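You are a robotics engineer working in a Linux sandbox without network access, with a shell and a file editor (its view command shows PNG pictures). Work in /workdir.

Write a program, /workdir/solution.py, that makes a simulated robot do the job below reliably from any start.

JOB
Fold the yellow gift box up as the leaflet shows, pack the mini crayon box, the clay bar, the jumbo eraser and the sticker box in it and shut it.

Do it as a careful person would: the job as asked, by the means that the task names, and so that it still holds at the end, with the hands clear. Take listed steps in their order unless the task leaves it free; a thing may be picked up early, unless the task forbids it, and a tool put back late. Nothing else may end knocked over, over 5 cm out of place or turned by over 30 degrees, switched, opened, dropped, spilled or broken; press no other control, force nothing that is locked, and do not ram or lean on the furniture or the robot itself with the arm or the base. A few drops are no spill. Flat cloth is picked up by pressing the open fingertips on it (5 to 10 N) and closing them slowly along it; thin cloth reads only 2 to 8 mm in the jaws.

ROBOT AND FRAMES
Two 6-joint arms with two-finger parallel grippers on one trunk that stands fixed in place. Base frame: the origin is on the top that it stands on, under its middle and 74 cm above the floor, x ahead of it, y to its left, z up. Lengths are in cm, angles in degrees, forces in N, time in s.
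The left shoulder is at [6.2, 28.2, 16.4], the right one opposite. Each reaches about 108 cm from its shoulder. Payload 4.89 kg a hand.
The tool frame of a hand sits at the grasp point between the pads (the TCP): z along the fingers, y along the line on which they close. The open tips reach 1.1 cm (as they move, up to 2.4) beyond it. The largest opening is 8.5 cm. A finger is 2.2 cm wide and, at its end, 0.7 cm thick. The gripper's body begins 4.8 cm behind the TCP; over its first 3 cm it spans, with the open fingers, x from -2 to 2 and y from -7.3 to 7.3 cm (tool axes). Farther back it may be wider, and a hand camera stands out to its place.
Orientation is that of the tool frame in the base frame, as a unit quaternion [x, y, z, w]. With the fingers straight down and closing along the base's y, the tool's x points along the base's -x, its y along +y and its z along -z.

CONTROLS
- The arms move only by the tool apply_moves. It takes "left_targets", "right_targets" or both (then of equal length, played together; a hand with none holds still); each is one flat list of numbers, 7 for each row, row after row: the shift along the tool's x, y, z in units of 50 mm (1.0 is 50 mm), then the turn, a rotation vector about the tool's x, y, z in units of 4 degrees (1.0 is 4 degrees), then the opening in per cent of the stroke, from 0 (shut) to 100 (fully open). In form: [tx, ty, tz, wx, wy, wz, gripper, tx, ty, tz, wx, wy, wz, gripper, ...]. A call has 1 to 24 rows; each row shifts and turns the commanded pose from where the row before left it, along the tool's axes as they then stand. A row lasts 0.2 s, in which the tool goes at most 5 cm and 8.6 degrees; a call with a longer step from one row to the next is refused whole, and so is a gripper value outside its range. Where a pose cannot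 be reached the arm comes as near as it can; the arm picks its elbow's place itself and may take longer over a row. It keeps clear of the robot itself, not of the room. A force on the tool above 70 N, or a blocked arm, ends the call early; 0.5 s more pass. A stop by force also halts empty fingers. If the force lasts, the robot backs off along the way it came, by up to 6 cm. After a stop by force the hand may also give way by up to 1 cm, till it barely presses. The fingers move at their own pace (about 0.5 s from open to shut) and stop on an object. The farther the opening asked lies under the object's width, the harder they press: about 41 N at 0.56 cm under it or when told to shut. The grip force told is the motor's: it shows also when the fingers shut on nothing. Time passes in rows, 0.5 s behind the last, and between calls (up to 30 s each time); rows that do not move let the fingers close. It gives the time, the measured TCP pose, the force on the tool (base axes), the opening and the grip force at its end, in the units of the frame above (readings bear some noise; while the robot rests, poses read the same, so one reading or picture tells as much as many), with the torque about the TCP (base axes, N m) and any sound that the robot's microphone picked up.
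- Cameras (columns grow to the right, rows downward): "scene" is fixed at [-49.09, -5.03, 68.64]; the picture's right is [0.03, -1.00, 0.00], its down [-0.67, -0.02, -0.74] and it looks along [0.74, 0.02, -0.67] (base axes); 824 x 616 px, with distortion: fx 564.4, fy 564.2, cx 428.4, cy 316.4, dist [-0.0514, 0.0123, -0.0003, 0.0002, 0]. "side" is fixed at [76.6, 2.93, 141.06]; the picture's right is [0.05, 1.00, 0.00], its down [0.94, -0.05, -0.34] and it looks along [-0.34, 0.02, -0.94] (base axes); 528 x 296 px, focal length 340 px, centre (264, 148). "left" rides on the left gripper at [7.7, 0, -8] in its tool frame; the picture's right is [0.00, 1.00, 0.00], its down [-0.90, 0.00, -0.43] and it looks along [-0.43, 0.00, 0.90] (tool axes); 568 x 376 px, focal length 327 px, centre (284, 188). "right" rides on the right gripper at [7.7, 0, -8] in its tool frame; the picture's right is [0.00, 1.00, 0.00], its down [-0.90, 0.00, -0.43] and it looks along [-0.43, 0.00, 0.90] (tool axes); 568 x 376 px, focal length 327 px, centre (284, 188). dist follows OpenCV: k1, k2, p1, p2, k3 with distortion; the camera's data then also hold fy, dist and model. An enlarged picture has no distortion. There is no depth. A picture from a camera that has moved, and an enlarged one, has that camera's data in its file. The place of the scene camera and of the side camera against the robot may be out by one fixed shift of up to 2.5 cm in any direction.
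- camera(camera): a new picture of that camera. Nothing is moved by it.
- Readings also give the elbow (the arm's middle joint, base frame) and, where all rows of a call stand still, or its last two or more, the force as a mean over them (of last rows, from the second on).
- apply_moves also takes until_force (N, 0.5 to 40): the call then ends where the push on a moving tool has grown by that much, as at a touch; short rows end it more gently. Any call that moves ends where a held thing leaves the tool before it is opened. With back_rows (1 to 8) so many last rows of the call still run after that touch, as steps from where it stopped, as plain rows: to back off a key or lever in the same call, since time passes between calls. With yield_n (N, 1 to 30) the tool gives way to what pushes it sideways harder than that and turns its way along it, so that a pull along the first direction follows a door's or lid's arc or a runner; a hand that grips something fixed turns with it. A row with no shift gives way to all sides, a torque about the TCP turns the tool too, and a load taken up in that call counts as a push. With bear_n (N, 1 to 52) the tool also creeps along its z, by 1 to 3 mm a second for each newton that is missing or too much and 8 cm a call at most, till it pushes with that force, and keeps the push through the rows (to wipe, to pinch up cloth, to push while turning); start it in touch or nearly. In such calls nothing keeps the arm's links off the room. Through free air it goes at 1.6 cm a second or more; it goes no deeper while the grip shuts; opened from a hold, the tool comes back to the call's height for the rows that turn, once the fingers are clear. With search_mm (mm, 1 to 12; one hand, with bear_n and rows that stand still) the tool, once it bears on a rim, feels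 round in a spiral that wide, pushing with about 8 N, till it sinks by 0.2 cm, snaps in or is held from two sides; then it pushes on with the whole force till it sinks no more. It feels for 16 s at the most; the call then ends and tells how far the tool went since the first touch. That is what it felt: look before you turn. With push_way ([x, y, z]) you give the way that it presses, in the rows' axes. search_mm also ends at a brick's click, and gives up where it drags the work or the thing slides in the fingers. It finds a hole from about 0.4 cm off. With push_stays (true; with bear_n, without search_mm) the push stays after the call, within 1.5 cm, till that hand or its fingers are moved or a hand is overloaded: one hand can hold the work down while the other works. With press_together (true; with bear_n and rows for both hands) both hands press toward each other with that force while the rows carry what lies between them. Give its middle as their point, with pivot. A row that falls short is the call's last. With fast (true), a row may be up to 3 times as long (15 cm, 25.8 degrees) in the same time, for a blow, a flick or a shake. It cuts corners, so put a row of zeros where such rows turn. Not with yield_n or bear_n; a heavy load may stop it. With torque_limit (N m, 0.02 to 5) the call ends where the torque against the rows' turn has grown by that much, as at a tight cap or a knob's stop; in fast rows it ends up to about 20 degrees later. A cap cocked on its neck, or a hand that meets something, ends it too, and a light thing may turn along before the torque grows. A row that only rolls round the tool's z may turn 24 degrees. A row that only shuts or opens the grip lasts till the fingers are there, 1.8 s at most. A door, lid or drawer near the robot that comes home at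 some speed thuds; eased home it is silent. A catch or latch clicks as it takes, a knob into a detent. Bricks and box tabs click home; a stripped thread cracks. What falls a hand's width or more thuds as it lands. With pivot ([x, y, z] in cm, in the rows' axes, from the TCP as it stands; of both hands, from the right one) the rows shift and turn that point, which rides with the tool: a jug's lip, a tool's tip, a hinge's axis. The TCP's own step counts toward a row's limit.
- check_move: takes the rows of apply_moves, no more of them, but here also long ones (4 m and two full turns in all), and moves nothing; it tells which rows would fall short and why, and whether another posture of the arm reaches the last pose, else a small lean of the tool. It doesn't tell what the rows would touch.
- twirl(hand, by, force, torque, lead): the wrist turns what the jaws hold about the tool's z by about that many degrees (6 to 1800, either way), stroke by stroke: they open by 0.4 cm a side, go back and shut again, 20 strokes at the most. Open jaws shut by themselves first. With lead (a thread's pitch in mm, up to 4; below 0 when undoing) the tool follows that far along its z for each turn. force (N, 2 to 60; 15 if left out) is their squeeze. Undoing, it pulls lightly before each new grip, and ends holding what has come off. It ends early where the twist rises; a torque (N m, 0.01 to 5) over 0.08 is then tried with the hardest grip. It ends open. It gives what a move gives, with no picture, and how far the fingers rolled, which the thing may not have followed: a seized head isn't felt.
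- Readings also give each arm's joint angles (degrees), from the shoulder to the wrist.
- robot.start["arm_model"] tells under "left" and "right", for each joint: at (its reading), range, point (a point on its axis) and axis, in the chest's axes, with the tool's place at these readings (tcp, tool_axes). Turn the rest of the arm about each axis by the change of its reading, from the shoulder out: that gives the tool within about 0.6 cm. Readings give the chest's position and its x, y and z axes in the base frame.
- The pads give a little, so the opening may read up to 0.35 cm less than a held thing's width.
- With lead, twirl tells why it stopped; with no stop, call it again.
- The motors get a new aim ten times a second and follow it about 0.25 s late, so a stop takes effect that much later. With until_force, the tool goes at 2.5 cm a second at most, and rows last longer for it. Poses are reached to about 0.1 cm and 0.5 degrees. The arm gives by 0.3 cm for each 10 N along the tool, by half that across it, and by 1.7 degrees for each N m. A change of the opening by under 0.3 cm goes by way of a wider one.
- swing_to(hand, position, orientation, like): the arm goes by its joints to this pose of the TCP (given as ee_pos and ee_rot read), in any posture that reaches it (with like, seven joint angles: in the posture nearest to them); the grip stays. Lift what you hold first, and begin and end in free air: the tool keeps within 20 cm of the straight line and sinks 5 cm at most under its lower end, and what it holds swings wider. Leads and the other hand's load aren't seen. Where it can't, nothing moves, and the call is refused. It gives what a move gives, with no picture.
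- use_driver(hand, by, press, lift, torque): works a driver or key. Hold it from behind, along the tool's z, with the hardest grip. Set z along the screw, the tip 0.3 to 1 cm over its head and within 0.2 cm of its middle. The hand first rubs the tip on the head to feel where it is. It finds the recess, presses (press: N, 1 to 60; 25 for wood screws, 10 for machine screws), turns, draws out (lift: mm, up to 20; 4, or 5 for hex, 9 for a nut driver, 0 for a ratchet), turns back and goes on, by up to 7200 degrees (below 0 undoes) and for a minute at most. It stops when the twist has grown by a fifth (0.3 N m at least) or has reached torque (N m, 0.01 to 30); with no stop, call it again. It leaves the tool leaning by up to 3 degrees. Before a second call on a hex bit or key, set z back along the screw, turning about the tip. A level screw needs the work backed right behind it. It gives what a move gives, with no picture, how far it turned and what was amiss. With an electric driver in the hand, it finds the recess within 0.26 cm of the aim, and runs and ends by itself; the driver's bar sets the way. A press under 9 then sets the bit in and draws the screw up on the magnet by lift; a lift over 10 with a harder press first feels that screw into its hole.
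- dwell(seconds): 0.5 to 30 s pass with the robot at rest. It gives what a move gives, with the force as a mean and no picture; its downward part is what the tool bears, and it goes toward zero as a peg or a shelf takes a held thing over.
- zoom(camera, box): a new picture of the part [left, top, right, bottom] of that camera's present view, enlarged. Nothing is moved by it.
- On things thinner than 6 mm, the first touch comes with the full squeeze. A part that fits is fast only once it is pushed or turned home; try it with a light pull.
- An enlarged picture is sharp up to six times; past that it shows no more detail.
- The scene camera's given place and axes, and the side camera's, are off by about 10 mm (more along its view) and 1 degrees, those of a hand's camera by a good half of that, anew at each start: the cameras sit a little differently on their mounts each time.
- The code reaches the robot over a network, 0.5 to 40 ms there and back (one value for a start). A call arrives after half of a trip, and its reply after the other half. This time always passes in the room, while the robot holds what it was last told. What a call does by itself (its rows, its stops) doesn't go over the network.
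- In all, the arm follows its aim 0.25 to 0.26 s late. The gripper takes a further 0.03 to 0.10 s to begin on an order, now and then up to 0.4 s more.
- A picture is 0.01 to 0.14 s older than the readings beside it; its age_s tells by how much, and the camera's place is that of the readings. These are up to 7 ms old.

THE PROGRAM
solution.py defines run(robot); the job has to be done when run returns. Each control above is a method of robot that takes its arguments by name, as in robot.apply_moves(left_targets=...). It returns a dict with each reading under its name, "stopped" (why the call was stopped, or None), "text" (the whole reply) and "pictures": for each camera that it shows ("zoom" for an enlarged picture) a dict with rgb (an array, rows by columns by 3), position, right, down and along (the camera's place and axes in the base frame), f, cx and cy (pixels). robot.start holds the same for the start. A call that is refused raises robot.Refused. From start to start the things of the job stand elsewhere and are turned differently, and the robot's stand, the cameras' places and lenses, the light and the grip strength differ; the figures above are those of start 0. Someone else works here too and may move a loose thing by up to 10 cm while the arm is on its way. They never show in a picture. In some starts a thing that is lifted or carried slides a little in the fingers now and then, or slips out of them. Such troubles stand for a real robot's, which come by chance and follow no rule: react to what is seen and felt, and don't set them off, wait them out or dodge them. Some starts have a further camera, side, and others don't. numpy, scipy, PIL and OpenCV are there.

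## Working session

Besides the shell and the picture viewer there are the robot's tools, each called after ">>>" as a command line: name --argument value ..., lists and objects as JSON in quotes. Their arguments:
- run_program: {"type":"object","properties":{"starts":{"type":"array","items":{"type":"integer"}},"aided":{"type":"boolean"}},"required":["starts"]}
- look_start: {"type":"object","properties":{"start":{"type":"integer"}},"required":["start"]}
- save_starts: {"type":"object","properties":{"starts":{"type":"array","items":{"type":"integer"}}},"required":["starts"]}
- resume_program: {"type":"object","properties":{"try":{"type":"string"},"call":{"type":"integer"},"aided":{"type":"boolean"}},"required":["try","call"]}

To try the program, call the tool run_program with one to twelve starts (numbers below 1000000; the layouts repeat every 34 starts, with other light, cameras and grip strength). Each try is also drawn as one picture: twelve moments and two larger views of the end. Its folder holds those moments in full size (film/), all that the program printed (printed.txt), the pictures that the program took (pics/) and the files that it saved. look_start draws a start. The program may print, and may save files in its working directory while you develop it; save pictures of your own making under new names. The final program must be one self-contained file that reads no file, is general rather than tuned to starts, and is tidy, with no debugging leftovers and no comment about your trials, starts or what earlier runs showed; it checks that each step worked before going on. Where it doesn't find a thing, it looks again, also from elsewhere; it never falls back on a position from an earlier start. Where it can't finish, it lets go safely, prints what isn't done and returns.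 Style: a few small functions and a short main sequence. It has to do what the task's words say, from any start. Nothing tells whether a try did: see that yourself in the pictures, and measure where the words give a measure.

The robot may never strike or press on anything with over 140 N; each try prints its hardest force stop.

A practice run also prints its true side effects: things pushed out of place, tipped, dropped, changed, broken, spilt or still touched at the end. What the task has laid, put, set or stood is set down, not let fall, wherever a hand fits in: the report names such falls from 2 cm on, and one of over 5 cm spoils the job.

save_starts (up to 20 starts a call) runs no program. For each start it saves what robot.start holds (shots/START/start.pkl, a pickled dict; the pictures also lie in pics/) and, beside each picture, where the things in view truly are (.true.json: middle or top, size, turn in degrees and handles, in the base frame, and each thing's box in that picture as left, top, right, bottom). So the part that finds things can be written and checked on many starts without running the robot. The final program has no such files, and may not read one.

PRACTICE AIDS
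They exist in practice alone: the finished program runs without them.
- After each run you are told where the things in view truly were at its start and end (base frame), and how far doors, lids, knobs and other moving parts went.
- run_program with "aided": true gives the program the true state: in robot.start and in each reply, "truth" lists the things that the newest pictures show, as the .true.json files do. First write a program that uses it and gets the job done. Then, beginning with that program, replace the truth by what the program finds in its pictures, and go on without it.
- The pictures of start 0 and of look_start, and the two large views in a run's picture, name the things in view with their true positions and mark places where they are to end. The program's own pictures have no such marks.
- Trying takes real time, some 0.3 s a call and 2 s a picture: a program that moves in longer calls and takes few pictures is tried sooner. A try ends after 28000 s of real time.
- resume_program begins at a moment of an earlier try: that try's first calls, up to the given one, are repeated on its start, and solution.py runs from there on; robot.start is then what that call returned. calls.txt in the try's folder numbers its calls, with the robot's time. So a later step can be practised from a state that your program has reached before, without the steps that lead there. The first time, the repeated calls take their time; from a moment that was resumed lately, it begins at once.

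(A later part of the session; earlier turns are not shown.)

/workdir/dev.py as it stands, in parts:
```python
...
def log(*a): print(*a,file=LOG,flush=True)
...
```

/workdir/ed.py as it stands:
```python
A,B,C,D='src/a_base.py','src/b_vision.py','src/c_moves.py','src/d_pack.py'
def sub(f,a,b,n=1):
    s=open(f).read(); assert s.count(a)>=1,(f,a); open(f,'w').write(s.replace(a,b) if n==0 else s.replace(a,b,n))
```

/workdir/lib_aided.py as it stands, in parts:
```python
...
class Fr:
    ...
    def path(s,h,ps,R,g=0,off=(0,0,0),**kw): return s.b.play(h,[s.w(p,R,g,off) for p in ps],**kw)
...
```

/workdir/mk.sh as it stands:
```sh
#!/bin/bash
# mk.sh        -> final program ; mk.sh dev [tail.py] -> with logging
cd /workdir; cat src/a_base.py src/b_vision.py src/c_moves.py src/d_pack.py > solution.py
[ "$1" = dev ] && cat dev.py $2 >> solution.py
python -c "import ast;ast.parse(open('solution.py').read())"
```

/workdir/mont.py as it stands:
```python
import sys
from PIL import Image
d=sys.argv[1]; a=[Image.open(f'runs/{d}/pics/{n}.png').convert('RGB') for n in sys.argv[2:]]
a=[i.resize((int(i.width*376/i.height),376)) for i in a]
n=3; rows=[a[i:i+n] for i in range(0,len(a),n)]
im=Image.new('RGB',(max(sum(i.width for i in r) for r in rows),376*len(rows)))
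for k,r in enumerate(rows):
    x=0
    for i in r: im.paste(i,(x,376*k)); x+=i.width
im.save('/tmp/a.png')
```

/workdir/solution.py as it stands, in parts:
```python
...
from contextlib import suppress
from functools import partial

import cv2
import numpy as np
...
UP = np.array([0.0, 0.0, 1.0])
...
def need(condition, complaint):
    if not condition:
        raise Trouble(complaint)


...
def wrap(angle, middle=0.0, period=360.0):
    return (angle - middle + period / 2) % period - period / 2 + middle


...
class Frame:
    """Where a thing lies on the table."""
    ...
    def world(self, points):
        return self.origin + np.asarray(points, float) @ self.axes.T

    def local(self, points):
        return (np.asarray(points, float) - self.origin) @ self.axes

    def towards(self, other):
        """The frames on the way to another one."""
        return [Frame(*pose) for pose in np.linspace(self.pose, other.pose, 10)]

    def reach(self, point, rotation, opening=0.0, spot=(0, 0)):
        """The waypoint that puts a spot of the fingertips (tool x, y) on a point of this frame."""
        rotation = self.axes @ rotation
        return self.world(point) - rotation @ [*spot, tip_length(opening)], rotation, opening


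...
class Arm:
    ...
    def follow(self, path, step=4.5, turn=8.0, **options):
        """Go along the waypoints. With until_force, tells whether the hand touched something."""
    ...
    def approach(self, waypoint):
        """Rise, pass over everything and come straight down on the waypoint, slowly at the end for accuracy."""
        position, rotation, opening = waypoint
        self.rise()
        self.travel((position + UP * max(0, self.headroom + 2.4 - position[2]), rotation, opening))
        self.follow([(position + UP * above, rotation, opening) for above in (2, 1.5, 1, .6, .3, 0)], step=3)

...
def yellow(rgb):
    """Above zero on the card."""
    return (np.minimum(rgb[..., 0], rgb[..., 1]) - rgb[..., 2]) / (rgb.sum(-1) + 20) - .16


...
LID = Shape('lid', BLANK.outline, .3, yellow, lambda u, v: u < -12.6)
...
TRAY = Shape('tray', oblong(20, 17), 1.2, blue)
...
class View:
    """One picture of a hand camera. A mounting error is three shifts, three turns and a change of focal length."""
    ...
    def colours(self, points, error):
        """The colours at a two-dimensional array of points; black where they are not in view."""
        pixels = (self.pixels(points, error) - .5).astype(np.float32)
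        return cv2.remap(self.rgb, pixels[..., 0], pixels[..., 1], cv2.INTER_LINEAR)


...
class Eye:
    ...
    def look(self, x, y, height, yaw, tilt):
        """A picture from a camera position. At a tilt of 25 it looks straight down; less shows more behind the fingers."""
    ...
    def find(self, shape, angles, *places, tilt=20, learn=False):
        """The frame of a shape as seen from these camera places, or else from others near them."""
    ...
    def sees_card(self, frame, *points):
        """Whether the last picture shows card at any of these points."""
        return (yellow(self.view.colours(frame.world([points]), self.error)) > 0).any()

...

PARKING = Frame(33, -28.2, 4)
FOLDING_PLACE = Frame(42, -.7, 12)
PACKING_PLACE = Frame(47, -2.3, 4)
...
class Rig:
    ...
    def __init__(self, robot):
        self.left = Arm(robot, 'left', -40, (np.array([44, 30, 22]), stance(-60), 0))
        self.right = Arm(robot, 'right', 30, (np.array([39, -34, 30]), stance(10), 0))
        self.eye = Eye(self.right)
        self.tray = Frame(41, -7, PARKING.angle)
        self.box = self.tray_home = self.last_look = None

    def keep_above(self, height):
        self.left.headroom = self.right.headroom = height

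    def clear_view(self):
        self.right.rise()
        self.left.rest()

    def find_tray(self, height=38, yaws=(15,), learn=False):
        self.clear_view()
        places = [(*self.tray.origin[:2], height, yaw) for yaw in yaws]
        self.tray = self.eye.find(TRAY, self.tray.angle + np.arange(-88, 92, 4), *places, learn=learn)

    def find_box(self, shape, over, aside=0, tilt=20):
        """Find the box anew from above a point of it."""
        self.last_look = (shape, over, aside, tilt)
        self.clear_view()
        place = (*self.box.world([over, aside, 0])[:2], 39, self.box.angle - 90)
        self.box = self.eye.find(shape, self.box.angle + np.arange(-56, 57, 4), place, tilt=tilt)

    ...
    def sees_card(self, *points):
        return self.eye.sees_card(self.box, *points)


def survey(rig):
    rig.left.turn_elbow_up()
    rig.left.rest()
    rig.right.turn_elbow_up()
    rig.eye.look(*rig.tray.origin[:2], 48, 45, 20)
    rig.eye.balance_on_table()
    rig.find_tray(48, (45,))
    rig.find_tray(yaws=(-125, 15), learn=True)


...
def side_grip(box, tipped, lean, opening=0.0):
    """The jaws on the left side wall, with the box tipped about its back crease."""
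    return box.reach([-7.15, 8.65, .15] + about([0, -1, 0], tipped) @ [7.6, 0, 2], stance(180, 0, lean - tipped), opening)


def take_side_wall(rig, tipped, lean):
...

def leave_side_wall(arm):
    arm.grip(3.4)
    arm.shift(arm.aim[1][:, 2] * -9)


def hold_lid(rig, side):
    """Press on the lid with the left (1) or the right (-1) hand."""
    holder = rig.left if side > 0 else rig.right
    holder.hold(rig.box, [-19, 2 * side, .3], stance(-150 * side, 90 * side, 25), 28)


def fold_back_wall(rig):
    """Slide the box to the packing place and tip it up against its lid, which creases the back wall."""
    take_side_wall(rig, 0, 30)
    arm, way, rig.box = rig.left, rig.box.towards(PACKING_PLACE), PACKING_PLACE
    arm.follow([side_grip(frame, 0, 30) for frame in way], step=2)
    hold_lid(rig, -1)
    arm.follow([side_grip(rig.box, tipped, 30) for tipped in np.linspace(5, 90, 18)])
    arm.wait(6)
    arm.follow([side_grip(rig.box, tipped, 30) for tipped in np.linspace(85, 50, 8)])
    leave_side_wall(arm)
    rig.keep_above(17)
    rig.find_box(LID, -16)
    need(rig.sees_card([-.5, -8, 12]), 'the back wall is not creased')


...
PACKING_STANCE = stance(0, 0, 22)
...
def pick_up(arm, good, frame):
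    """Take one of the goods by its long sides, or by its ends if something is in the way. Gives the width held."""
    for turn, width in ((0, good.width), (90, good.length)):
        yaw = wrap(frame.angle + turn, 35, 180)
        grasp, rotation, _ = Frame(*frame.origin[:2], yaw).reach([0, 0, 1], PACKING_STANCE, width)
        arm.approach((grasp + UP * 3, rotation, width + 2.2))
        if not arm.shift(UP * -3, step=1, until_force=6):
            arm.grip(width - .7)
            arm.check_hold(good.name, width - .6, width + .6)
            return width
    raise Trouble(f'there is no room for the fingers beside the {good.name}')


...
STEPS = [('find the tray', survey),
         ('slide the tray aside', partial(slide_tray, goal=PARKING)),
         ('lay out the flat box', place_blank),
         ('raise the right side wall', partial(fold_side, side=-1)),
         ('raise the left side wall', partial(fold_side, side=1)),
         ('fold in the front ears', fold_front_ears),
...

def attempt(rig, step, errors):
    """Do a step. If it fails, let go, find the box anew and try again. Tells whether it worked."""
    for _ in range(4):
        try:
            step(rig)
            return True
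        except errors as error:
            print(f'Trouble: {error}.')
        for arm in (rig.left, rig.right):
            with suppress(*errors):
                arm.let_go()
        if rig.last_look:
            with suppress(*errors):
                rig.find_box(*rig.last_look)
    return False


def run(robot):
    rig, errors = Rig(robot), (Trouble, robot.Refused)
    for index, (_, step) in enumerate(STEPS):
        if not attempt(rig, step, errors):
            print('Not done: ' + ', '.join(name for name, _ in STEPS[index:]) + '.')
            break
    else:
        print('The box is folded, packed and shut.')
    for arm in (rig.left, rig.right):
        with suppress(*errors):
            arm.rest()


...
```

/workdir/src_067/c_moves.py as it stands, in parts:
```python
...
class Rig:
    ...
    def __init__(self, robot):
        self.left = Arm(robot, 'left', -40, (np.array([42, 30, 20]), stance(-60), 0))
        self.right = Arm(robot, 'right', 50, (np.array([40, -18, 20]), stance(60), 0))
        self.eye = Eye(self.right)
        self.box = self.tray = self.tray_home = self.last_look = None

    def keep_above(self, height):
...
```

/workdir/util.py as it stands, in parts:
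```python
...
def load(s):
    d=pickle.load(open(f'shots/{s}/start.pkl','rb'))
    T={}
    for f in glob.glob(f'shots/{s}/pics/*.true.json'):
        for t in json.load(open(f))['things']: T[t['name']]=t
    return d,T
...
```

```bash
cd /workdir; cat > moved.py <<'E'
import sys,re,glob,numpy as np
for d in sys.argv[1:]:
    try: L=open(d+'/log.txt').read().split('\n')
    except: continue
    tray=None; out=[]; seen=set(); trays=[]; step=''
    for l in L:
        if l.startswith('*'): step=l[2:]
        m=re.match(r' find \d+ tray \[(.*?)\]',l)
        if m: tray=np.array(m[1].split(),float); trays.append(tray)
        m=re.match(r' spot \d+ (.*?) \[(.*?)\]',l)
        if m and m[1] not in seen and tray is not None:
            seen.add(m[1]); p=np.array(m[2].split(),float); a=np.radians(tray[2]); dx,dy=p[:2]-tray[:2]
            out.append(f"{m[1].split()[-2][:4]}({dx*np.cos(a)+dy*np.sin(a):.1f},{-dx*np.sin(a)+dy*np.cos(a):.1f},{(p[2]-tray[2])%180-90:.0f})")
    if out: print(d[5:],' '.join(out))
E
python moved.py runs/064_* runs/067_* runs/069_* runs/070_*; python mont.py 070_start10 021_right 028_right 035_right; cat runs/070_start10/log.txt | head -30 | cut -c1-150
```

```text
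064_start102 cray(4.6,-4.1,0) clay(-4.5,-4.1,-1) jumb(4.5,3.8,-1) stic(-4.5,3.8,-1)
064_start103 cray(-4.4,3.4,-0) clay(4.8,3.4,0) jumb(-4.4,-4.4,1) stic(4.7,-4.4,-0)
064_start104 cray(-4.9,4.0,-0) clay(4.3,4.0,-0) jumb(-4.8,-3.8,-0) stic(4.3,-3.9,1)
064_start105 cray(-5.2,4.1,-0) clay(4.0,4.0,-1) jumb(-5.2,-3.7,0) stic(4.0,-3.8,0)
064_start106 cray(-4.9,4.0,-0) clay(4.2,4.0,1) jumb(-4.9,-3.8,-1) stic(4.1,-3.9,-0)
064_start108 cray(-4.1,4.4,-0) clay(5.0,4.3,-0) jumb(-4.1,-3.4,-1) stic(5.0,-3.4,-1)
064_start110 cray(4.7,-3.7,-1) clay(-4.4,-3.6,-1) jumb(4.7,4.1,-1) stic(-4.4,4.1,-1)
064_start114 cray(4.1,-4.4,-0) clay(-4.9,-4.4,-0) jumb(4.1,3.4,1) stic(-5.0,3.4,1)
064_start121 cray(4.6,-3.8,-0) clay(-4.5,-3.8,0) jumb(4.6,3.9,-0) stic(-4.5,4.0,0)
064_start135 cray(4.3,-3.4,0) clay(-4.8,-3.5,0) jumb(4.3,4.4,0) stic(-4.8,4.4,-0)
064_start28 cray(4.4,-4.0,-0) clay(-4.7,-4.0,-0) jumb(4.5,3.8,-1) stic(-4.5,3.8,-1)
067_start107 cray(-4.3,4.8,1) clay(4.9,4.7,1) jumb(-4.2,-3.1,-1) stic(4.8,-3.1,-0)
067_start111 cray(4.6,-3.7,-0) clay(-4.5,-3.7,-0) jumb(4.5,4.1,0) stic(-4.5,4.0,-0)
067_start112 cray(-4.6,3.8,-0) clay(4.6,3.7,-0) jumb(-4.5,-4.0,-0) stic(4.5,-4.1,0)
067_start113 cray(-4.5,3.8,-1) clay(4.6,3.7,-0) jumb(-4.6,-4.1,-1) stic(4.4,-4.1,-0)
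067_start116 cray(-4.5,3.8,-0) clay(4.6,3.7,-0) jumb(-4.5,-4.1,-0) stic(4.5,-4.1,-0)
067_start117 cray(4.5,-3.7,0) clay(-4.6,-3.7,0) jumb(4.4,4.1,0) stic(-4.7,4.1,1)
067_start118 cray(-4.6,3.8,-0) clay(4.5,3.8,0) jumb(-4.6,-4.0,-1) stic(4.5,-4.1,-0)
067_start120 cray(-4.6,3.8,0) clay(4.5,3.8,-0) jumb(-4.6,-4.0,-1) stic(4.3,-4.1,-1)
067_start123 cray(4.5,-3.7,0) clay(-4.6,-3.8,0) jumb(4.5,4.0,0) stic(-4.6,4.1,1)
067_start124 cray(4.5,-3.7,-0) clay(-4.6,-3.8,-1) jumb(4.6,4.1,1) stic(-4.6,4.1,-0)
067_start125 cray(4.6,-3.7,1) clay(-4.5,-3.8,-1) jumb(4.5,4.1,-0) stic(-4.5,4.0,0)
067_start126 cray(-4.6,3.8,-0) clay(4.5,3.8,-1) jumb(-4.5,-4.0,0) stic(4.5,-4.0,-0)
069_start0 cray(4.6,-3.8,0) clay(-4.5,-3.8,-0) jumb(4.6,4.0,-0) stic(-4.5,4.1,0)
069_start18 cray(-4.5,3.7,0) clay(4.6,3.7,0) jumb(-4.5,-4.1,-0)
069_start19 cray(-4.4,3.8,0) clay(4.7,3.8,-0) jumb(-4.4,-4.0,-3)
069_start20 cray(4.6,-3.7,-0) clay(-4.5,-3.8,0) jumb(4.6,4.0,-1) stic(-4.4,4.0,-0)
069_start21 cray(-4.5,3.8,-0) clay(4.7,3.8,0) jumb(-4.5,-4.0,0)
069_start29 cray(-0.6,2.4,1)
069_start32 cray(5.6,-3.7,0) clay(-3.5,-3.7,0) jumb(5.6,4.3,0) stic(-3.6,4.2,0)
069_start5 cray(-4.6,3.8,0) clay(4.6,3.8,0) jumb(-4.5,-4.0,0) stic(4.6,-4.0,-0)
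069_start7 cray(-4.6,3.8,0) clay(4.5,3.8,1) jumb(-4.5,-4.0,0) stic(4.7,-4.0,0)
070_start17 cray(4.6,-3.9,-0) clay(-4.5,-3.9,1) jumb(4.6,4.0,-0) stic(-4.5,4.0,-0)
070_start19 cray(-4.5,3.7,0) clay(4.6,3.8,-0) jumb(-4.5,-4.1,0) stic(4.6,-4.0,-0)
070_start2 cray(-4.5,3.7,-0) clay(4.6,3.7,-0) jumb(-4.5,-4.1,-1) stic(4.6,-4.2,-0)
070_start21 cray(-4.5,3.8,-0) clay(4.6,3.8,-0) jumb(-4.5,-4.0,-0) stic(4.5,-4.1,-1)
070_start24 cray(-4.5,3.7,-0) clay(4.6,3.8,0) jumb(-4.5,-4.1,-1) stic(4.6,-4.0,0)
070_start27 cray(-4.5,3.9,-0) clay(4.7,3.8,-1) jumb(-4.4,-4.0,-1) stic(4.7,-4.0,0)
070_start28 cray(4.6,-3.9,-0) clay(-4.5,-3.9,-0) jumb(4.6,4.0,-0) stic(-4.3,4.0,-1)
070_start29 cray(-4.5,3.8,0) clay(4.6,3.8,-0) jumb(-4.5,-4.1,-0) stic(4.6,-4.1,-0)
070_start31 cray(-4.6,3.8,-0) clay(4.6,3.9,0) jumb(-4.6,-4.0,-1) stic(4.3,-4.1,-1)
070_start4 cray(-4.5,3.8,0) clay(4.6,3.8,0) jumb(-4.4,-4.1,0) stic(4.7,-4.1,0)
070_start5 cray(-4.5,3.7,-0) clay(4.6,3.8,0) jumb(-4.5,-4.0,-0) stic(4.6,-4.0,0)
* find the tray @ 2 3s
 find 9 tray [ 34.29   5.08 -64.33] err [ 0.42 -0.32] -0.3  
 find 15 tray [ 34.65   5.6  -64.31] err [0.11 0.23] -0.3  [ 0.31  0.39  0.32 -0.35 -0.14 -0.    0.11]
  q1 [40.6, -1.8]
* slide the tray aside @ 15 19s
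 find 18 tray [ 34.68   5.6  -64.3 ] err [0.12 0.25] -0.3  
FAIL ['slide_tray:500', 'need:27'] Trouble('a finger lands on the tray')
## fail [7.6, 17.4, 0.2] 84.0 0 
* slide the tray aside @ 26 30s
 find 30 tray [ 34.7    5.57 -64.32] err [0.16 0.26] -0.3  
FAIL ['slide_tray:500', 'need:27'] Trouble('a finger lands on the tray')
## fail [7.6, 17.4, 0.2] 84.0 0 
* slide the tray aside @ 38 42s
 find 42 tray [ 34.67   5.59 -64.27] err [0.13 0.24] -0.3  
FAIL ['slide_tray:500', 'need:27'] Trouble('a finger lands on the tray')
## fail [7.6, 17.4, 0.2] 84.0 0 
* slide the tray aside @ 50 56s
 find 54 tray [ 34.68   5.58 -64.32] err [0.14 0.24] -0.3  
FAIL ['slide_tray:500', 'need:27'] Trouble('a finger lands on the tray')
## fail [7.6, 17.4, 0.2] 84.0 0 
```

View /tmp/a.png

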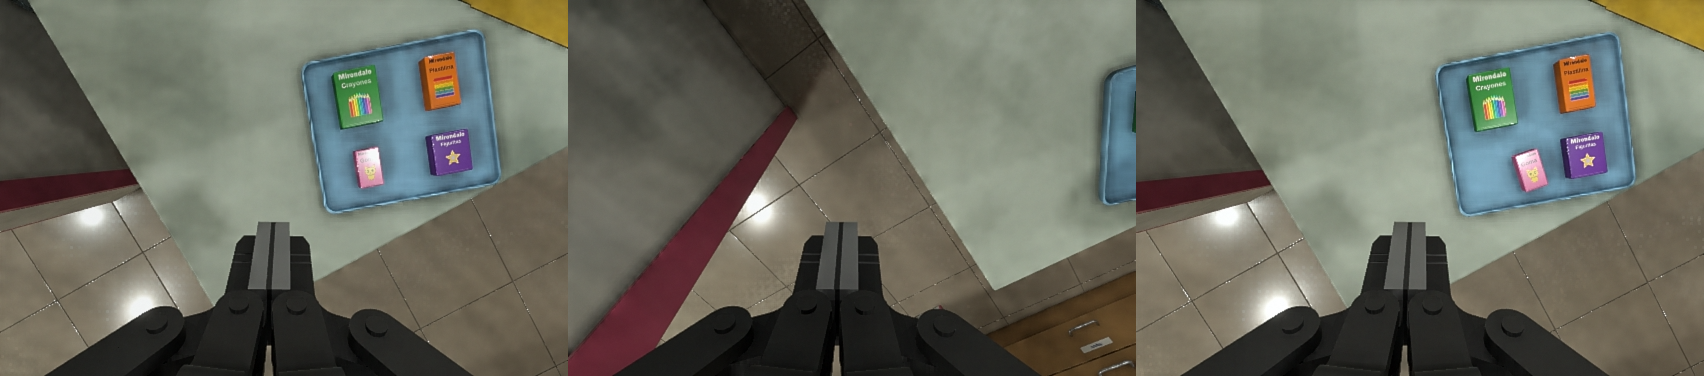

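```bash
cd /workdir; for s in 19 27 21; do echo == $s; sed -n '/lock the inner/,/back ears/p' runs/070_start$s/moves.txt | cut -c1-90 | tail -17 | head -12;  sed -n '/lock the inner/,/back ears/p' runs/070_start$s/log.txt | cut -c1-170; grep -o ' T=[0-9]*' runs/070_start$s/log.txt | tr -d '\n'; echo; done
```

```text
== 19
181 t343 r 4 tip [ 6.74 -5.03  6.02] F [-2.8  0.  14. ] gap 0.0 
182 t345 l 2 tip [6.86 3.58 1.09] F [1.1 0.  1.1] gap 1.34 
183 t347 r 4 tip [ 6.75 -5.02  5.86] F [-0.6  0.2 15.5] gap 0.0 
184 t348 l 2 tip [6.89 3.59 1.11] F [-0.3  1.5  0.9] gap 0.89 
185 t349 l 2 tip [6.86 3.59 1.1 ] F [ 0.6  0.3 -0.8] gap 1.29 
186 t350 r 4 tip [ 6.79 -5.01  5.76] F [-3.1 -0.5 20.8] gap 0.0 
187 t351 l 2 tip [6.89 3.6  1.12] F [ 2.9 -0.1  0.1] gap 0.93 
188 t352 l 2 tip [6.81 3.62 1.11] F [0.6 0.1 0.3] gap 1.24 
189 t354 r 4 tip [ 6.8  -5.04  5.65] F [-3.2 -1.1 30.1] gap 0.0 
190 t355 l 2 tip [6.82 3.62 1.18] F [-0.5 -0.3 -1.3] gap 2.57 
191 t355 r 1 tip [ 6.71 -4.96  7.72] F [ 0.1 -0.4 -0.2] gap 0.0 
192 t356 l 2 tip [6.64 3.61 9.14] F [ 0.4 -0.1 -0.4] gap 2.57 
* lock the inner wall @ 163 325s
roll_inner_wall @ 167 332s
  !! 188 t352 ['heard: click, click']
 find 198 lid [42.61 -1.37  8.8 ] err [-0.1  -0.06] -0.2 F=89 I=97 Lbe=-31 Lfe=90 Ls=89 Rbe=-16 Rs=89 T=82 
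 sees [-0.16]  F=89 I=97 Lbe=-31 Lfe=90 Ls=89 Rbe=-16 Rs=89 T=82
  q1 [29.4, 32.8]
* fold in the back ears @ 198 392s
 T=82 T=82 T=82 T=82 T=82 T=82 T=82 T=82 T=82 T=82 T=82 T=82 T=82 T=82 T=82 T=81 T=81 T=81 T=81 T=81
== 27
182 t341 l 3 tip [6.84 3.53 1.34] F [-2.5  2.1  3.1] gap 0.97 
183 t342 l 3 tip [6.83 3.52 1.22] F [ 1.  -0.7 -3.1] gap 0.93 
184 t343 r 2 tip [-5.56  3.04  8.04] F [ 0.2 -0.9  0.2] gap 0.01 
185 t347 r 18 tip [ 6.77 -5.09  9.27] F [0.7 0.4 0.5] gap 0.01 
186 t349 r 6 tip [ 6.7  -5.05  6.71] F [-0.4 -0.5  0. ] gap 0.01 
187 t350 r 7 tip [ 6.75 -5.    6.01] F [ 0.3 -0.3 -0.5] gap 0.01 stopped in row 5 (right h
188 t352 r 4 tip [ 6.78 -4.98  5.82] F [-2.4  2.6 15.3] gap 0.01 
189 t353 l 2 tip [6.87 3.54 1.3 ] F [ 1.8 -0.4  0.2] gap 1.23 
190 t354 r 4 tip [ 6.92 -5.04  5.61] F [-3.9  1.9 29.4] gap 0.01 
191 t355 l 2 tip [6.82 3.56 1.36] F [-0.9  1.   1.1] gap 2.64 
192 t356 r 1 tip [ 6.8  -5.    7.69] F [-0.1  0.1 -0.3] gap 0.01 
193 t357 l 2 tip [6.83 3.68 9.01] F [-0.3 -0.4  0.2] gap 2.64 
* lock the inner wall @ 170 347s
roll_inner_wall @ 174 353s
  !! 189 t353 ['heard: click, click']
 find 199 lid [41.87  0.11 12.28] err [-0.04 -0.08] 0.3 F=89 I=94 Lbe=-24 Lfe=90 Ls=90 Rbe=-19 Rfe=90 Rs=90 T=85 
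 sees [-0.15]  F=89 I=94 Lbe=-24 Lfe=90 Ls=90 Rbe=-19 Rfe=90 Rs=90 T=85
  q1 [30.2, 31.9]
* fold in the back ears @ 199 398s
 T=85 T=85 T=85 T=85 T=85 T=85 T=85 T=85 T=85 T=85 T=85 T=85 T=85 T=85 T=85 T=85 T=85 T=85 T=85 T=85
== 21
215 t405 r 18 tip [ 6.49 -5.41  9.19] F [ 0.3  0.1 -0.2] gap 0.0 
216 t406 r 6 tip [ 6.69 -4.95  6.69] F [-0.3 -0.4  0.5] gap 0.0 
217 t408 r 7 tip [ 6.61 -4.93  5.88] F [-0.2  0.8  0.5] gap 0.0 stopped in row 5 (right ha
218 t409 r 4 tip [ 6.63 -4.95  5.78] F [-1.3  2.4 12.5] gap 0.0 
219 t411 l 2 tip [6.8  3.6  1.46] F [-0.4 -0.   0.4] gap 1.19 
220 t412 r 4 tip [ 6.67 -4.97  5.74] F [-0.8  0.  15.2] gap 0.0 
221 t413 l 2 tip [6.81 3.61 1.48] F [ 1.3 -1.3 -0.2] gap 0.93 
222 t414 l 2 tip [6.82 3.61 1.47] F [-0.3 -1.   0.1] gap 1.24 
223 t416 r 4 tip [ 6.76 -4.99  5.54] F [-3.1  0.8 29.2] gap 0.0 
224 t417 l 2 tip [6.77 3.64 1.54] F [ 0.9 -1.   0.1] gap 2.62 
225 t417 r 1 tip [ 6.73 -4.94  7.57] F [-0.7 -0.2 -0.1] gap 0.0 
226 t418 l 2 tip [6.86 3.9  9.19] F [-0.  -0.3  0.6] gap 2.62 
* lock the inner wall @ 200 382s
roll_inner_wall @ 204 387s
  !! 222 t414 ['heard: click, click']
 find 232 lid [42.42 -0.91  9.69] err [-0.1 -0.1] -0.3 F=89 I=88 Lbe=-24 Lfe=90 Ls=90 Rbe=-22 Rfe=90 Rs=90 T=92 
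 sees [-0.14]  F=89 I=88 Lbe=-24 Lfe=90 Ls=90 Rbe=-22 Rfe=90 Rs=90 T=92
  q1 [29.8, 32.5]
* fold in the back ears @ 232 437s
 T=39 T=92 T=92 T=92 T=92 T=92 T=92 T=92 T=92 T=92 T=92 T=92 T=92 T=92 T=92 T=92 T=92 T=92 T=92 T=92 T=92
```

```bash
cd /workdir; python - <<'E'
from ed import *
sub(D,'''    for turn, width in ((0, good.width), (90, good.length)):
        yaw = wrap(frame.angle + turn, 35, 180)
        grasp, rotation, _ = Frame(*frame.origin[:2], yaw).reach([0, 0, 1], PACKING_STANCE, width)
        arm.approach((grasp + UP * 3, rotation, width + 2.2))
''','''    for slack, (turn, width) in product((2.2, .9), ((0, good.width), (90, good.length))):
        yaw = wrap(frame.angle + turn, 35, 180)
        grasp, rotation, _ = Frame(*frame.origin[:2], yaw).reach([0, 0, 1], PACKING_STANCE, width)
        arm.approach((grasp + UP * 3, rotation, width + slack))
''')
sub(A,"from functools import partial\n","from functools import partial\nfrom itertools import product\n")
sub(C,'''def fold_back_wall(rig):
    """Slide the box to the packing place and tip it up against its lid, which creases the back wall."""
    take_side_wall(rig, 0, 30)
    arm, way, rig.box = rig.left, rig.box.towards(PACKING_PLACE), PACKING_PLACE
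    arm.follow([side_grip(frame, 0, 30) for frame in way], step=2)
    hold_lid(rig, -1)
''','''def fold_back_wall(rig):
    """Slide the box to the packing place and tip it up against its lid, which creases the back wall."""
    raised_side = [-.5, -8, 12]
    if rig.sees_card(raised_side):
        return
    take_side_wall(rig, 0, 30)
    arm, way, rig.box = rig.left, rig.box.towards(PACKING_PLACE), PACKING_PLACE
    arm.follow([side_grip(frame, 0, 30) for frame in way], step=2)
    hold_lid(rig, -1)
    rig.keep_above(17)
''')
sub(C,'''    leave_side_wall(arm)
    rig.keep_above(17)
    rig.find_box(LID, -16)
    need(rig.sees_card([-.5, -8, 12]), ''','''    leave_side_wall(arm)
    rig.find_box(LID, -16)
    need(rig.sees_card(raised_side), ''')
sub(C,"""PARKING = Frame(33, -28.2, 4)
""","""FIRST_LOOK = Frame(41, -7, 4)
PARKING = Frame(33, -28.2, 4)
""")
sub(C,"""        self.tray = Frame(41, -7, PARKING.angle)
        self.box = self.tray_home = self.last_look = None
""","""        self.box = self.tray = self.tray_home = self.last_look = None
""")
sub(C,"""        self.clear_view()
        places = [(*self.tray.origin[:2], height, yaw) for yaw in yaws]
        self.tray = self.eye.find(TRAY, self.tray.angle + np.arange(-88, 92, 4), *places, learn=learn)
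""","""        self.clear_view()
        near = self.tray or FIRST_LOOK
        places = [(*near.origin[:2], height, yaw) for yaw in yaws]
        self.tray = self.eye.find(TRAY, near.angle + np.arange(-88, 92, 4), *places, learn=learn)
""")
sub(C,"rig.eye.look(*rig.tray.origin[:2], 48, 45, 20)","rig.eye.look(*FIRST_LOOK.origin[:2], 48, 45, 20)")
sub(D,"def attempt(rig, step, errors):","def attempt(rig, name, step, errors):")
sub(D,"print(f'Trouble: {error}.')","print(f'Could not {name}: {error}.')")
sub(D,"""    for index, (_, step) in enumerate(STEPS):
        if not attempt(rig, step, errors):
            print('Not done: ' + ', '.join(name for name, _ in STEPS[index:]) + '.')""","""    for index, (name, step) in enumerate(STEPS):
        if not attempt(rig, name, step, errors):
            print('Not done: ' + ', '.join(left for left, _ in STEPS[index:]) + '.')""")
E
./mk.sh; python -m pyflakes solution.py 2>&1 | head; awk 'length>125' solution.py | wc -l
python - <<'E'
# would the new early return fire wrongly? test on the last picture before that step in earlier dev runs
import glob,json,re,numpy as np,sys
sys.path.insert(0,'/workdir')
from solution import *
from PIL import Image
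for d in sorted(glob.glob('runs/070_start*')):
    S=[json.loads(l) for l in open(d+'/states.txt')]; s=[x for x in S if x['step']=='crease the back wall']
    if not s: continue
    s=s[0]; box=Frame(*s['box']); best=None
    for j in sorted(glob.glob(d+'/pics/*_right.json')):
        c=json.load(open(j)); k=np.linalg.norm(box.local(c['position'])-[-1,0,39])
        if best is None or k<best[0]: best=(k,j,c)
    k,j,c=best; c['rgb']=np.array(Image.open(j[:-4]+'png').convert('RGB')); c['position']=np.array(c['position'])
    v=View(c,np.array(s['bal']))
    print(d[-8:],round(k,1),yellow(v.colours(box.world([[[-.5,y,12] for y in (-8.5,-8,-7.5,-7)]]),np.array(s['error']))).round(2))
E
```

```text
python3.13: No module named pyflakes
1
_start17 0.1 [[-0.16 -0.16 -0.16 -0.16]]
_start19 0.2 [[-0.16 -0.16 -0.16 -0.16]]
0_start2 0.4 [[-0.16 -0.16 -0.16 -0.16]]
_start21 0.4 [[-0.16 -0.16 -0.16 -0.16]]
_start24 0.1 [[-0.16 -0.16 -0.16 -0.16]]
_start27 0.4 [[-0.16 -0.16 -0.16 -0.16]]
_start28 0.4 [[-0.16 -0.16 -0.16 -0.16]]
_start29 0.2 [[-0.16 -0.16 -0.16 -0.16]]
_start31 0.4 [[-0.16 -0.16 -0.16 -0.16]]
0_start4 0.2 [[-0.16 -0.16 -0.16 -0.16]]
0_start5 0.3 [[-0.16 -0.16 -0.16 -0.16]]
```

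```bash
cd /workdir; cat > pv.py <<'E'
import glob,json,re,numpy as np,sys
sys.path.insert(0,'/workdir')
from solution import *
from PIL import Image
def view(d,step,at):
    S=[json.loads(l) for l in open(d+'/states.txt')]; s=[x for x in S if x['step'].startswith(step)]
    if not s: return None
    s=s[0]; box=Frame(*s['box']); best=None
    for j in sorted(glob.glob(d+'/pics/*_right.json')):
        c=json.load(open(j)); k=np.linalg.norm(box.local(c['position'])-at)
        if best is None or k<best[0]: best=(k,j,c)
    k,j,c=best; c['rgb']=np.array(Image.open(j[:-4]+'png').convert('RGB')); c['position']=np.array(c['position'])
    v=View(c,np.array(s['bal']))
    return k,j,lambda pts: yellow(v.colours(box.world([pts]),np.array(s['error'])))[0].round(2)
E
python - <<'E'
from pv import *
P=[[-.5,y,12] for y in (8.5,8,7.5,-8)]
for d in sorted(glob.glob('runs/070_start*')):
    a=view(d,'crease',[-1,0,39]); b=view(d,'fold the right flap',[-16,0,39])
    if a: print(d[-8:],round(a[0],1),a[2](P),round(b[0],1),b[2](P),a[1][-15:],b[1][-15:])
E
awk 'length>125' solution.py
```

```text
_start17 0.1 [-0.16 -0.16 -0.16 -0.16] 0.2 [-0.07  0.13  0.13  0.11] /300_right.json /323_right.json
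_start19 0.2 [-0.16 -0.16 -0.16 -0.16] 0.4 [-0.07  0.12  0.09  0.12] /265_right.json /289_right.json
0_start2 0.4 [-0.15 -0.15 -0.15 -0.16] 0.4 [-0.08  0.11  0.1   0.13] /280_right.json /304_right.json
_start21 0.4 [-0.14 -0.14 -0.15 -0.16] 0.2 [-0.06  0.1   0.11  0.11] /300_right.json /323_right.json
_start24 0.1 [-0.15 -0.15 -0.15 -0.16] 0.3 [-0.06  0.09  0.08  0.08] /304_right.json /328_right.json
_start27 0.4 [-0.15 -0.15 -0.15 -0.16] 0.1 [-0.06  0.1   0.09  0.11] /263_right.json /287_right.json
_start28 0.4 [-0.15 -0.15 -0.15 -0.16] 0.1 [-0.07  0.12  0.1   0.14] /292_right.json /315_right.json
_start29 0.2 [-0.14 -0.14 -0.15 -0.16] 0.2 [-0.07  0.1   0.1   0.11] /299_right.json /322_right.json
_start31 0.4 [-0.14 -0.14 -0.14 -0.16] 0.3 [-0.04  0.11  0.09  0.1 ] /294_right.json /318_right.json
0_start4 0.2 [-0.15 -0.15 -0.15 -0.16] 0.1 [-0.07  0.12  0.11  0.11] /296_right.json /320_right.json
0_start5 0.3 [-0.15 -0.15 -0.15 -0.16] 0.1 [-0.06  0.1   0.12  0.09] /266_right.json /290_right.json
FINGERS_IN_PICTURE = np.array([(228, 212), (340, 212), (355, 285), (425, 285), (530, 376), (38, 376), (143, 285), (213, 285)])
```

```bash
cd /workdir; python - <<'E'
from ed import *
sub(C,"raised_side = [-.5, -8, 12]","raised_side = [-.5, 7.7, 12]")
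sub(B,"(425, 285), (530, 376), (38, 376)","(425, 285),\n                               (530, 376), (38, 376)")
E
./mk.sh; timeout 500 python dry.py 2>&1 | tail -5; ./mk.sh; tail -32 solution.py; rm -rf src_077; cp -r src src_077; python -c "print([(n,n%34) for n in range(136,170)])"
```

```text
                 ~~^^^^^
  File "<string>", line 516, in slide_tray
  File "<string>", line 502, in pinch_rim
  File "<string>", line 501, in crowding
AttributeError: 'NoneType' object has no attribute 'colours'
         ('push the box aside', push_aside),
         ('slide the tray back', return_tray)]


def attempt(rig, name, step, errors):
    """Do a step. If it fails, let go, find the box anew and try again. Tells whether it worked."""
    for _ in range(4):
        try:
            step(rig)
            return True
        except errors as error:
            print(f'Could not {name}: {error}.')
        for arm in (rig.left, rig.right):
            with suppress(*errors):
                arm.let_go()
        if rig.last_look:
            with suppress(*errors):
                rig.find_box(*rig.last_look)
    return False


def run(robot):
    rig, errors = Rig(robot), (Trouble, robot.Refused)
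    for index, (name, step) in enumerate(STEPS):
        if not attempt(rig, name, step, errors):
            print('Not done: ' + ', '.join(left for left, _ in STEPS[index:]) + '.')
            break
    else:
        print('The box is folded, packed and shut.')
    for arm in (rig.left, rig.right):
        with suppress(*errors):
            arm.rest()
[(136, 0), (137, 1), (138, 2), (139, 3), (140, 4), (141, 5), (142, 6), (143, 7), (144, 8), (145, 9), (146, 10), (147, 11), (148, 12), (149, 13), (150, 14), (151, 15), (152, 16), (153, 17), (154, 18), (155, 19), (156, 20), (157, 21), (158, 22), (159, 23), (160, 24), (161, 25), (162, 26), (163, 27), (164, 28), (165, 29), (166, 30), (167, 31), (168, 32), (169, 33)]
```

>>> run_program --starts '[137,139,142,144,145,146,147,148,149,150,151,152]' --aided false

```text
start 137: the program ran to its end; ended at 920 s after 468 calls; force stops 0; side effects: none; picture: runs/077_start137/film.png
truly, at the start (base frame, cm): yellow gift box middle [13.9, 26.8, 0.2], turned 130.0 degrees; mini crayon box middle [36.3, -7.2, 1.3], turned 11.0 degrees; yellow gift box inside top [13.8, 26.7, 0.3], turned 130.0 degrees; clay bar middle [45.1, -5.4, 1.3], turned 11.0 degrees; jumbo eraser middle [37.7, -14.7, 1.2], turned 11.0 degrees; sticker box middle [46.6, -13.0, 1.3], turned 11.0 degrees; blue goods tray middle [41.4, -9.9, 0.6], turned 11.0 degrees
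truly, at the end (base frame, cm): yellow gift box middle [24.1, 9.4, 0.2], turned 62.0 degrees; mini crayon box middle [22.5, 13.2, 1.2], turned -118.0 degrees; yellow gift box inside top [24.0, 9.5, 0.3], turned 62.0 degrees; clay bar middle [24.0, 4.3, 1.2], turned -118.0 degrees; jumbo eraser middle [19.0, 6.8, 1.1], turned -119.0 degrees; sticker box middle [28.2, 10.4, 1.2], turned -118.0 degrees; yellow gift box right side middle [28.2, 17.0, 2.6], turned to 90.4 degrees (shut 90.0, open 0.0); yellow gift box right lid wing middle [27.6, 16.8, 3.0], turned to 90.4 degrees (shut 90.0, open 0.0); yellow gift box right front ear middle [32.9, 11.2, 2.5], turned to 89.6 degrees (shut 90.0, open 0.0); yellow gift box wall top middle [30.2, 6.1, 5.0], turned to 81.4 degrees (shut 90.0, open 0.0); yellow gift box lid middle [23.5, 9.7, 4.8], turned to 93.5 degrees (shut 90.0, open 0.0); yellow gift box lid flap middle [29.4, 6.5, 2.8], turned to 86.2 degrees (shut 90.0, open 0.0); yellow gift box inner wall middle [29.8, 6.3, 2.7], turned to 97.6 degrees (shut 90.0, open 0.0); yellow gift box front wall middle [30.5, 6.0, 2.6], turned to 89.5 degrees (shut 90.0, open 0.0); yellow gift box back wall middle [17.7, 12.8, 2.6], turned to 87.4 degrees (shut 90.0, open 0.0); blue goods tray middle [41.3, -10.1, 0.6], turned 11.0 degrees
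truly, parts that move: yellow gift box left front ear turns from 90 (shut) to 0 (open) degrees: -0 at the start, -40.9 to 141.8 on the way, 89.6 at the end; yellow gift box inner wall turns from 90 (shut) to 0 (open) degrees: -0 at the start, -0 to 122.3 on the way, 97.6 at the end; yellow gift box wall top turns from 90 (shut) to 0 (open) degrees: -0 at the start, -0 to 81.7 on the way, 81.4 at the end; yellow gift box front wall turns from 90 (shut) to 0 (open) degrees: -0 at the start, -0.1 to 90.6 on the way, 89.5 at the end; yellow gift box left side turns from 90 (shut) to 0 (open) degrees: 0 at the start, 0 to 149.8 on the way, 89.4 at the end; yellow gift box right front ear turns from 90 (shut) to 0 (open) degrees: -0 at the start, -34 to 140.9 on the way, 89.6 at the end; yellow gift box left back ear turns from 90 (shut) to 0 (open) degrees: 0 at the start, -40.8 to 154.5 on the way, 89.5 at the end; yellow gift box right side turns from 90 (shut) to 0 (open) degrees: 0 at the start, 0 to 148.1 on the way, 90.4 at the end
The box is folded, packed and shut.

start 139: the program ran to its end; ended at 895 s after 448 calls; force stops 0; side effects: none; picture: runs/077_start139/film.png
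truly, at the start (base frame, cm): yellow gift box middle [12.2, 18.9, 0.2], turned 118.0 degrees; mini crayon box middle [27.3, 4.7, 1.3], turned 14.0 degrees; yellow gift box inside top [12.1, 18.8, 0.3], turned 118.0 degrees; clay bar middle [36.0, 7.0, 1.3], turned 14.0 degrees; jumbo eraser middle [29.2, -2.7, 1.2], turned 14.0 degrees; sticker box middle [37.9, -0.5, 1.3], turned 14.0 degrees; blue goods tray middle [32.6, 2.3, 0.6], turned 14.0 degrees; yellow gift box left front ear middle [26.0, 13.7, 0.2], turned to -0.0 degrees (shut 90.0, open 0.0); yellow gift box inner wall middle [25.5, 26.0, 0.2], turned to 0.0 degrees (shut 90.0, open 0.0); yellow gift box left side middle [17.4, 9.1, 0.2], turned to 0.0 degrees (shut 90.0, open 0.0); yellow gift box wall top middle [23.1, 24.7, 0.2], turned to -0.0 degrees (shut 90.0, open 0.0)
truly, at the end (base frame, cm): yellow gift box middle [9.1, 17.3, 0.2], turned 62.0 degrees; mini crayon box middle [7.5, 21.1, 1.2], turned -118.0 degrees; yellow gift box inside top [9.0, 17.3, 0.3], turned 62.0 degrees; clay bar middle [9.0, 12.2, 1.2], turned -118.0 degrees; jumbo eraser middle [3.8, 14.9, 1.1], turned -118.0 degrees; sticker box middle [13.0, 18.4, 1.2], turned -119.0 degrees; yellow gift box right front ear middle [17.9, 19.1, 2.6], turned to 89.6 degrees (shut 90.0, open 0.0); blue goods tray middle [32.8, 2.3, 0.6], turned 14.0 degrees; yellow gift box right side middle [13.2, 24.9, 2.6], turned to 90.0 degrees (shut 90.0, open 0.0); yellow gift box wall top middle [15.2, 14.0, 5.0], turned to 89.2 degrees (shut 90.0, open 0.0); yellow gift box right lid wing middle [12.6, 24.8, 3.1], turned to 87.8 degrees (shut 90.0, open 0.0); yellow gift box front wall middle [15.5, 13.9, 2.6], turned to 89.4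 degrees (shut 90.0, open 0.0); yellow gift box inner wall middle [14.8, 14.2, 2.6], turned to 89.9 degrees (shut 90.0, open 0.0); yellow gift box lid flap middle [14.4, 14.4, 2.8], turned to 86.4 degrees (shut 90.0, open 0.0); yellow gift box lid middle [8.5, 17.6, 4.9], turned to 93.2 degrees (shut 90.0, open 0.0); yellow gift box left front ear middle [12.5, 9.0, 2.5], turned to 89.6 degrees (shut 90.0, open 0.0)
truly, parts that move: yellow gift box left front ear turns from 90 (shut) to 0 (open) degrees: -0 at the start, -65.8 to 141 on the way, 89.6 at the end; yellow gift box inner wall turns from 90 (shut) to 0 (open) degrees: 0 at the start, -1.8 to 109.3 on the way, 89.9 at the end; yellow gift box left side turns from 90 (shut) to 0 (open) degrees: 0 at the start, 0 to 156.9 on the way, 90.7 at the end; yellow gift box wall top turns from 90 (shut) to 0 (open) degrees: -0 at the start, -0 to 97.7 on the way, 89.2 at the end; yellow gift box front wall turns from 90 (shut) to 0 (open) degrees: -0 at the start, -0.1 to 90.6 on the way, 89.4 at the end; yellow gift box right front ear turns from 90 (shut) to 0 (open) degrees: -0 at the start, -56.8 to 141.7 on the way, 89.6 at the end; yellow gift box right side turns from 90 (shut) to 0 (open) degrees: 0 at the start, 0 to 154.1 on the way, 90 at the end; yellow gift box left back ear turns from 90 (shut) to 0 (open) degrees: 0 at the start, -65.8 to 157.9 on the way, 89.5 at the end
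The box is folded, packed and shut.

start 142: the program ran to its end; ended at 920 s after 461 calls; force stops 0; side effects: none; picture: runs/077_start142/film.png
truly, at the start (base frame, cm): yellow gift box middle [7.2, 17.1, 0.2], turned 149.0 degrees; mini crayon box middle [28.3, -3.9, 1.3], turned 134.0 degrees; yellow gift box inside top [7.1, 16.9, 0.3], turned 149.0 degrees; clay bar middle [22.0, 2.6, 1.3], turned 134.0 degrees; jumbo eraser middle [33.8, 1.4, 1.2], turned 134.0 degrees; sticker box middle [27.6, 7.9, 1.3], turned 134.0 degrees; blue goods tray middle [27.8, 1.9, 0.6], turned 134.0 degrees; yellow gift box left front ear middle [21.7, 19.8, 0.2], turned to -0.0 degrees (shut 90.0, open 0.0); yellow gift box left side middle [16.7, 11.4, 0.2], turned to 0.0 degrees (shut 90.0, open 0.0); yellow gift box left back ear middle [11.8, 3.2, 0.2], turned to 0.0 degrees (shut 90.0, open 0.0)
truly, at the end (base frame, cm): yellow gift box middle [7.0, 18.3, 0.2], turned 63.0 degrees; mini crayon box middle [5.6, 21.8, 1.2], turned 62.0 degrees; yellow gift box inside top [6.9, 18.4, 0.3], turned 63.0 degrees; clay bar middle [7.0, 13.5, 1.2], turned 62.0 degrees; jumbo eraser middle [1.8, 15.7, 1.1], turned 63.0 degrees; sticker box middle [11.1, 19.6, 1.2], turned 63.0 degrees; yellow gift box wall top middle [13.1, 15.2, 5.0], turned to 87.7 degrees (shut 90.0, open 0.0); yellow gift box right side middle [11.0, 26.0, 2.6], turned to 90.2 degrees (shut 90.0, open 0.0); yellow gift box right lid wing middle [10.4, 25.8, 3.1], turned to 90.8 degrees (shut 90.0, open 0.0); blue goods tray middle [27.7, 1.7, 0.6], turned 134.0 degrees; yellow gift box front wall middle [13.4, 15.0, 2.6], turned to 89.4 degrees (shut 90.0, open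 0.0); yellow gift box inner wall middle [12.8, 15.3, 2.6], turned to 91.4 degrees (shut 90.0, open 0.0); yellow gift box lid flap middle [12.4, 15.5, 3.0], turned to 86.8 degrees (shut 90.0, open 0.0); yellow gift box lid middle [6.4, 18.6, 4.9], turned to 92.8 degrees (shut 90.0, open 0.0); yellow gift box left front ear middle [10.5, 10.1, 2.6], turned to 89.6 degrees (shut 90.0, open 0.0); yellow gift box right back ear middle [3.7, 26.7, 2.5], turned to 89.4 degrees (shut 90.0, open 0.0)
truly, parts that move: yellow gift box left front ear turns from 90 (shut) to 0 (open) degrees: -0 at the start, -47.9 to 141 on the way, 89.6 at the end; yellow gift box left side turns from 90 (shut) to 0 (open) degrees: 0 at the start, 0 to 151.6 on the way, 89.8 at the end; yellow gift box left back ear turns from 90 (shut) to 0 (open) degrees: 0 at the start, -47.9 to 154.2 on the way, 89.4 at the end; yellow gift box inner wall turns from 90 (shut) to 0 (open) degrees: 0 at the start, -1.9 to 108.9 on the way, 91.4 at the end; yellow gift box wall top turns from 90 (shut) to 0 (open) degrees: -0 at the start, -0.1 to 97.4 on the way, 87.7 at the end; yellow gift box front wall turns from 90 (shut) to 0 (open) degrees: -0 at the start, -0.1 to 90.6 on the way, 89.4 at the end; yellow gift box left lid wing turns from 90 (shut) to 0 (open) degrees: 0 at the start, 0 to 155.2 on the way, 90 at the end; yellow gift box back wall turns from 90 (shut) to 0 (open) degrees: -0 at the start, -1 to 87.4 on the way, 87.4 at the end
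The box is folded, packed and shut.

start 144: the program ran to its end; ended at 921 s after 461 calls; force stops 0; side effects: none; picture: runs/077_start144/film.png
truly, at the start (base frame, cm): yellow gift box middle [13.9, 12.0, 0.2], turned 138.0 degrees; mini crayon box middle [42.8, -0.1, 1.3], turned -88.0 degrees; yellow gift box inside top [13.8, 11.9, 0.3], turned 138.0 degrees; clay bar middle [43.1, -9.1, 1.3], turned -88.0 degrees; jumbo eraser middle [35.1, -0.4, 1.2], turned -88.0 degrees; sticker box middle [35.4, -9.4, 1.3], turned -88.0 degrees; blue goods tray middle [39.2, -4.7, 0.6], turned -88.0 degrees
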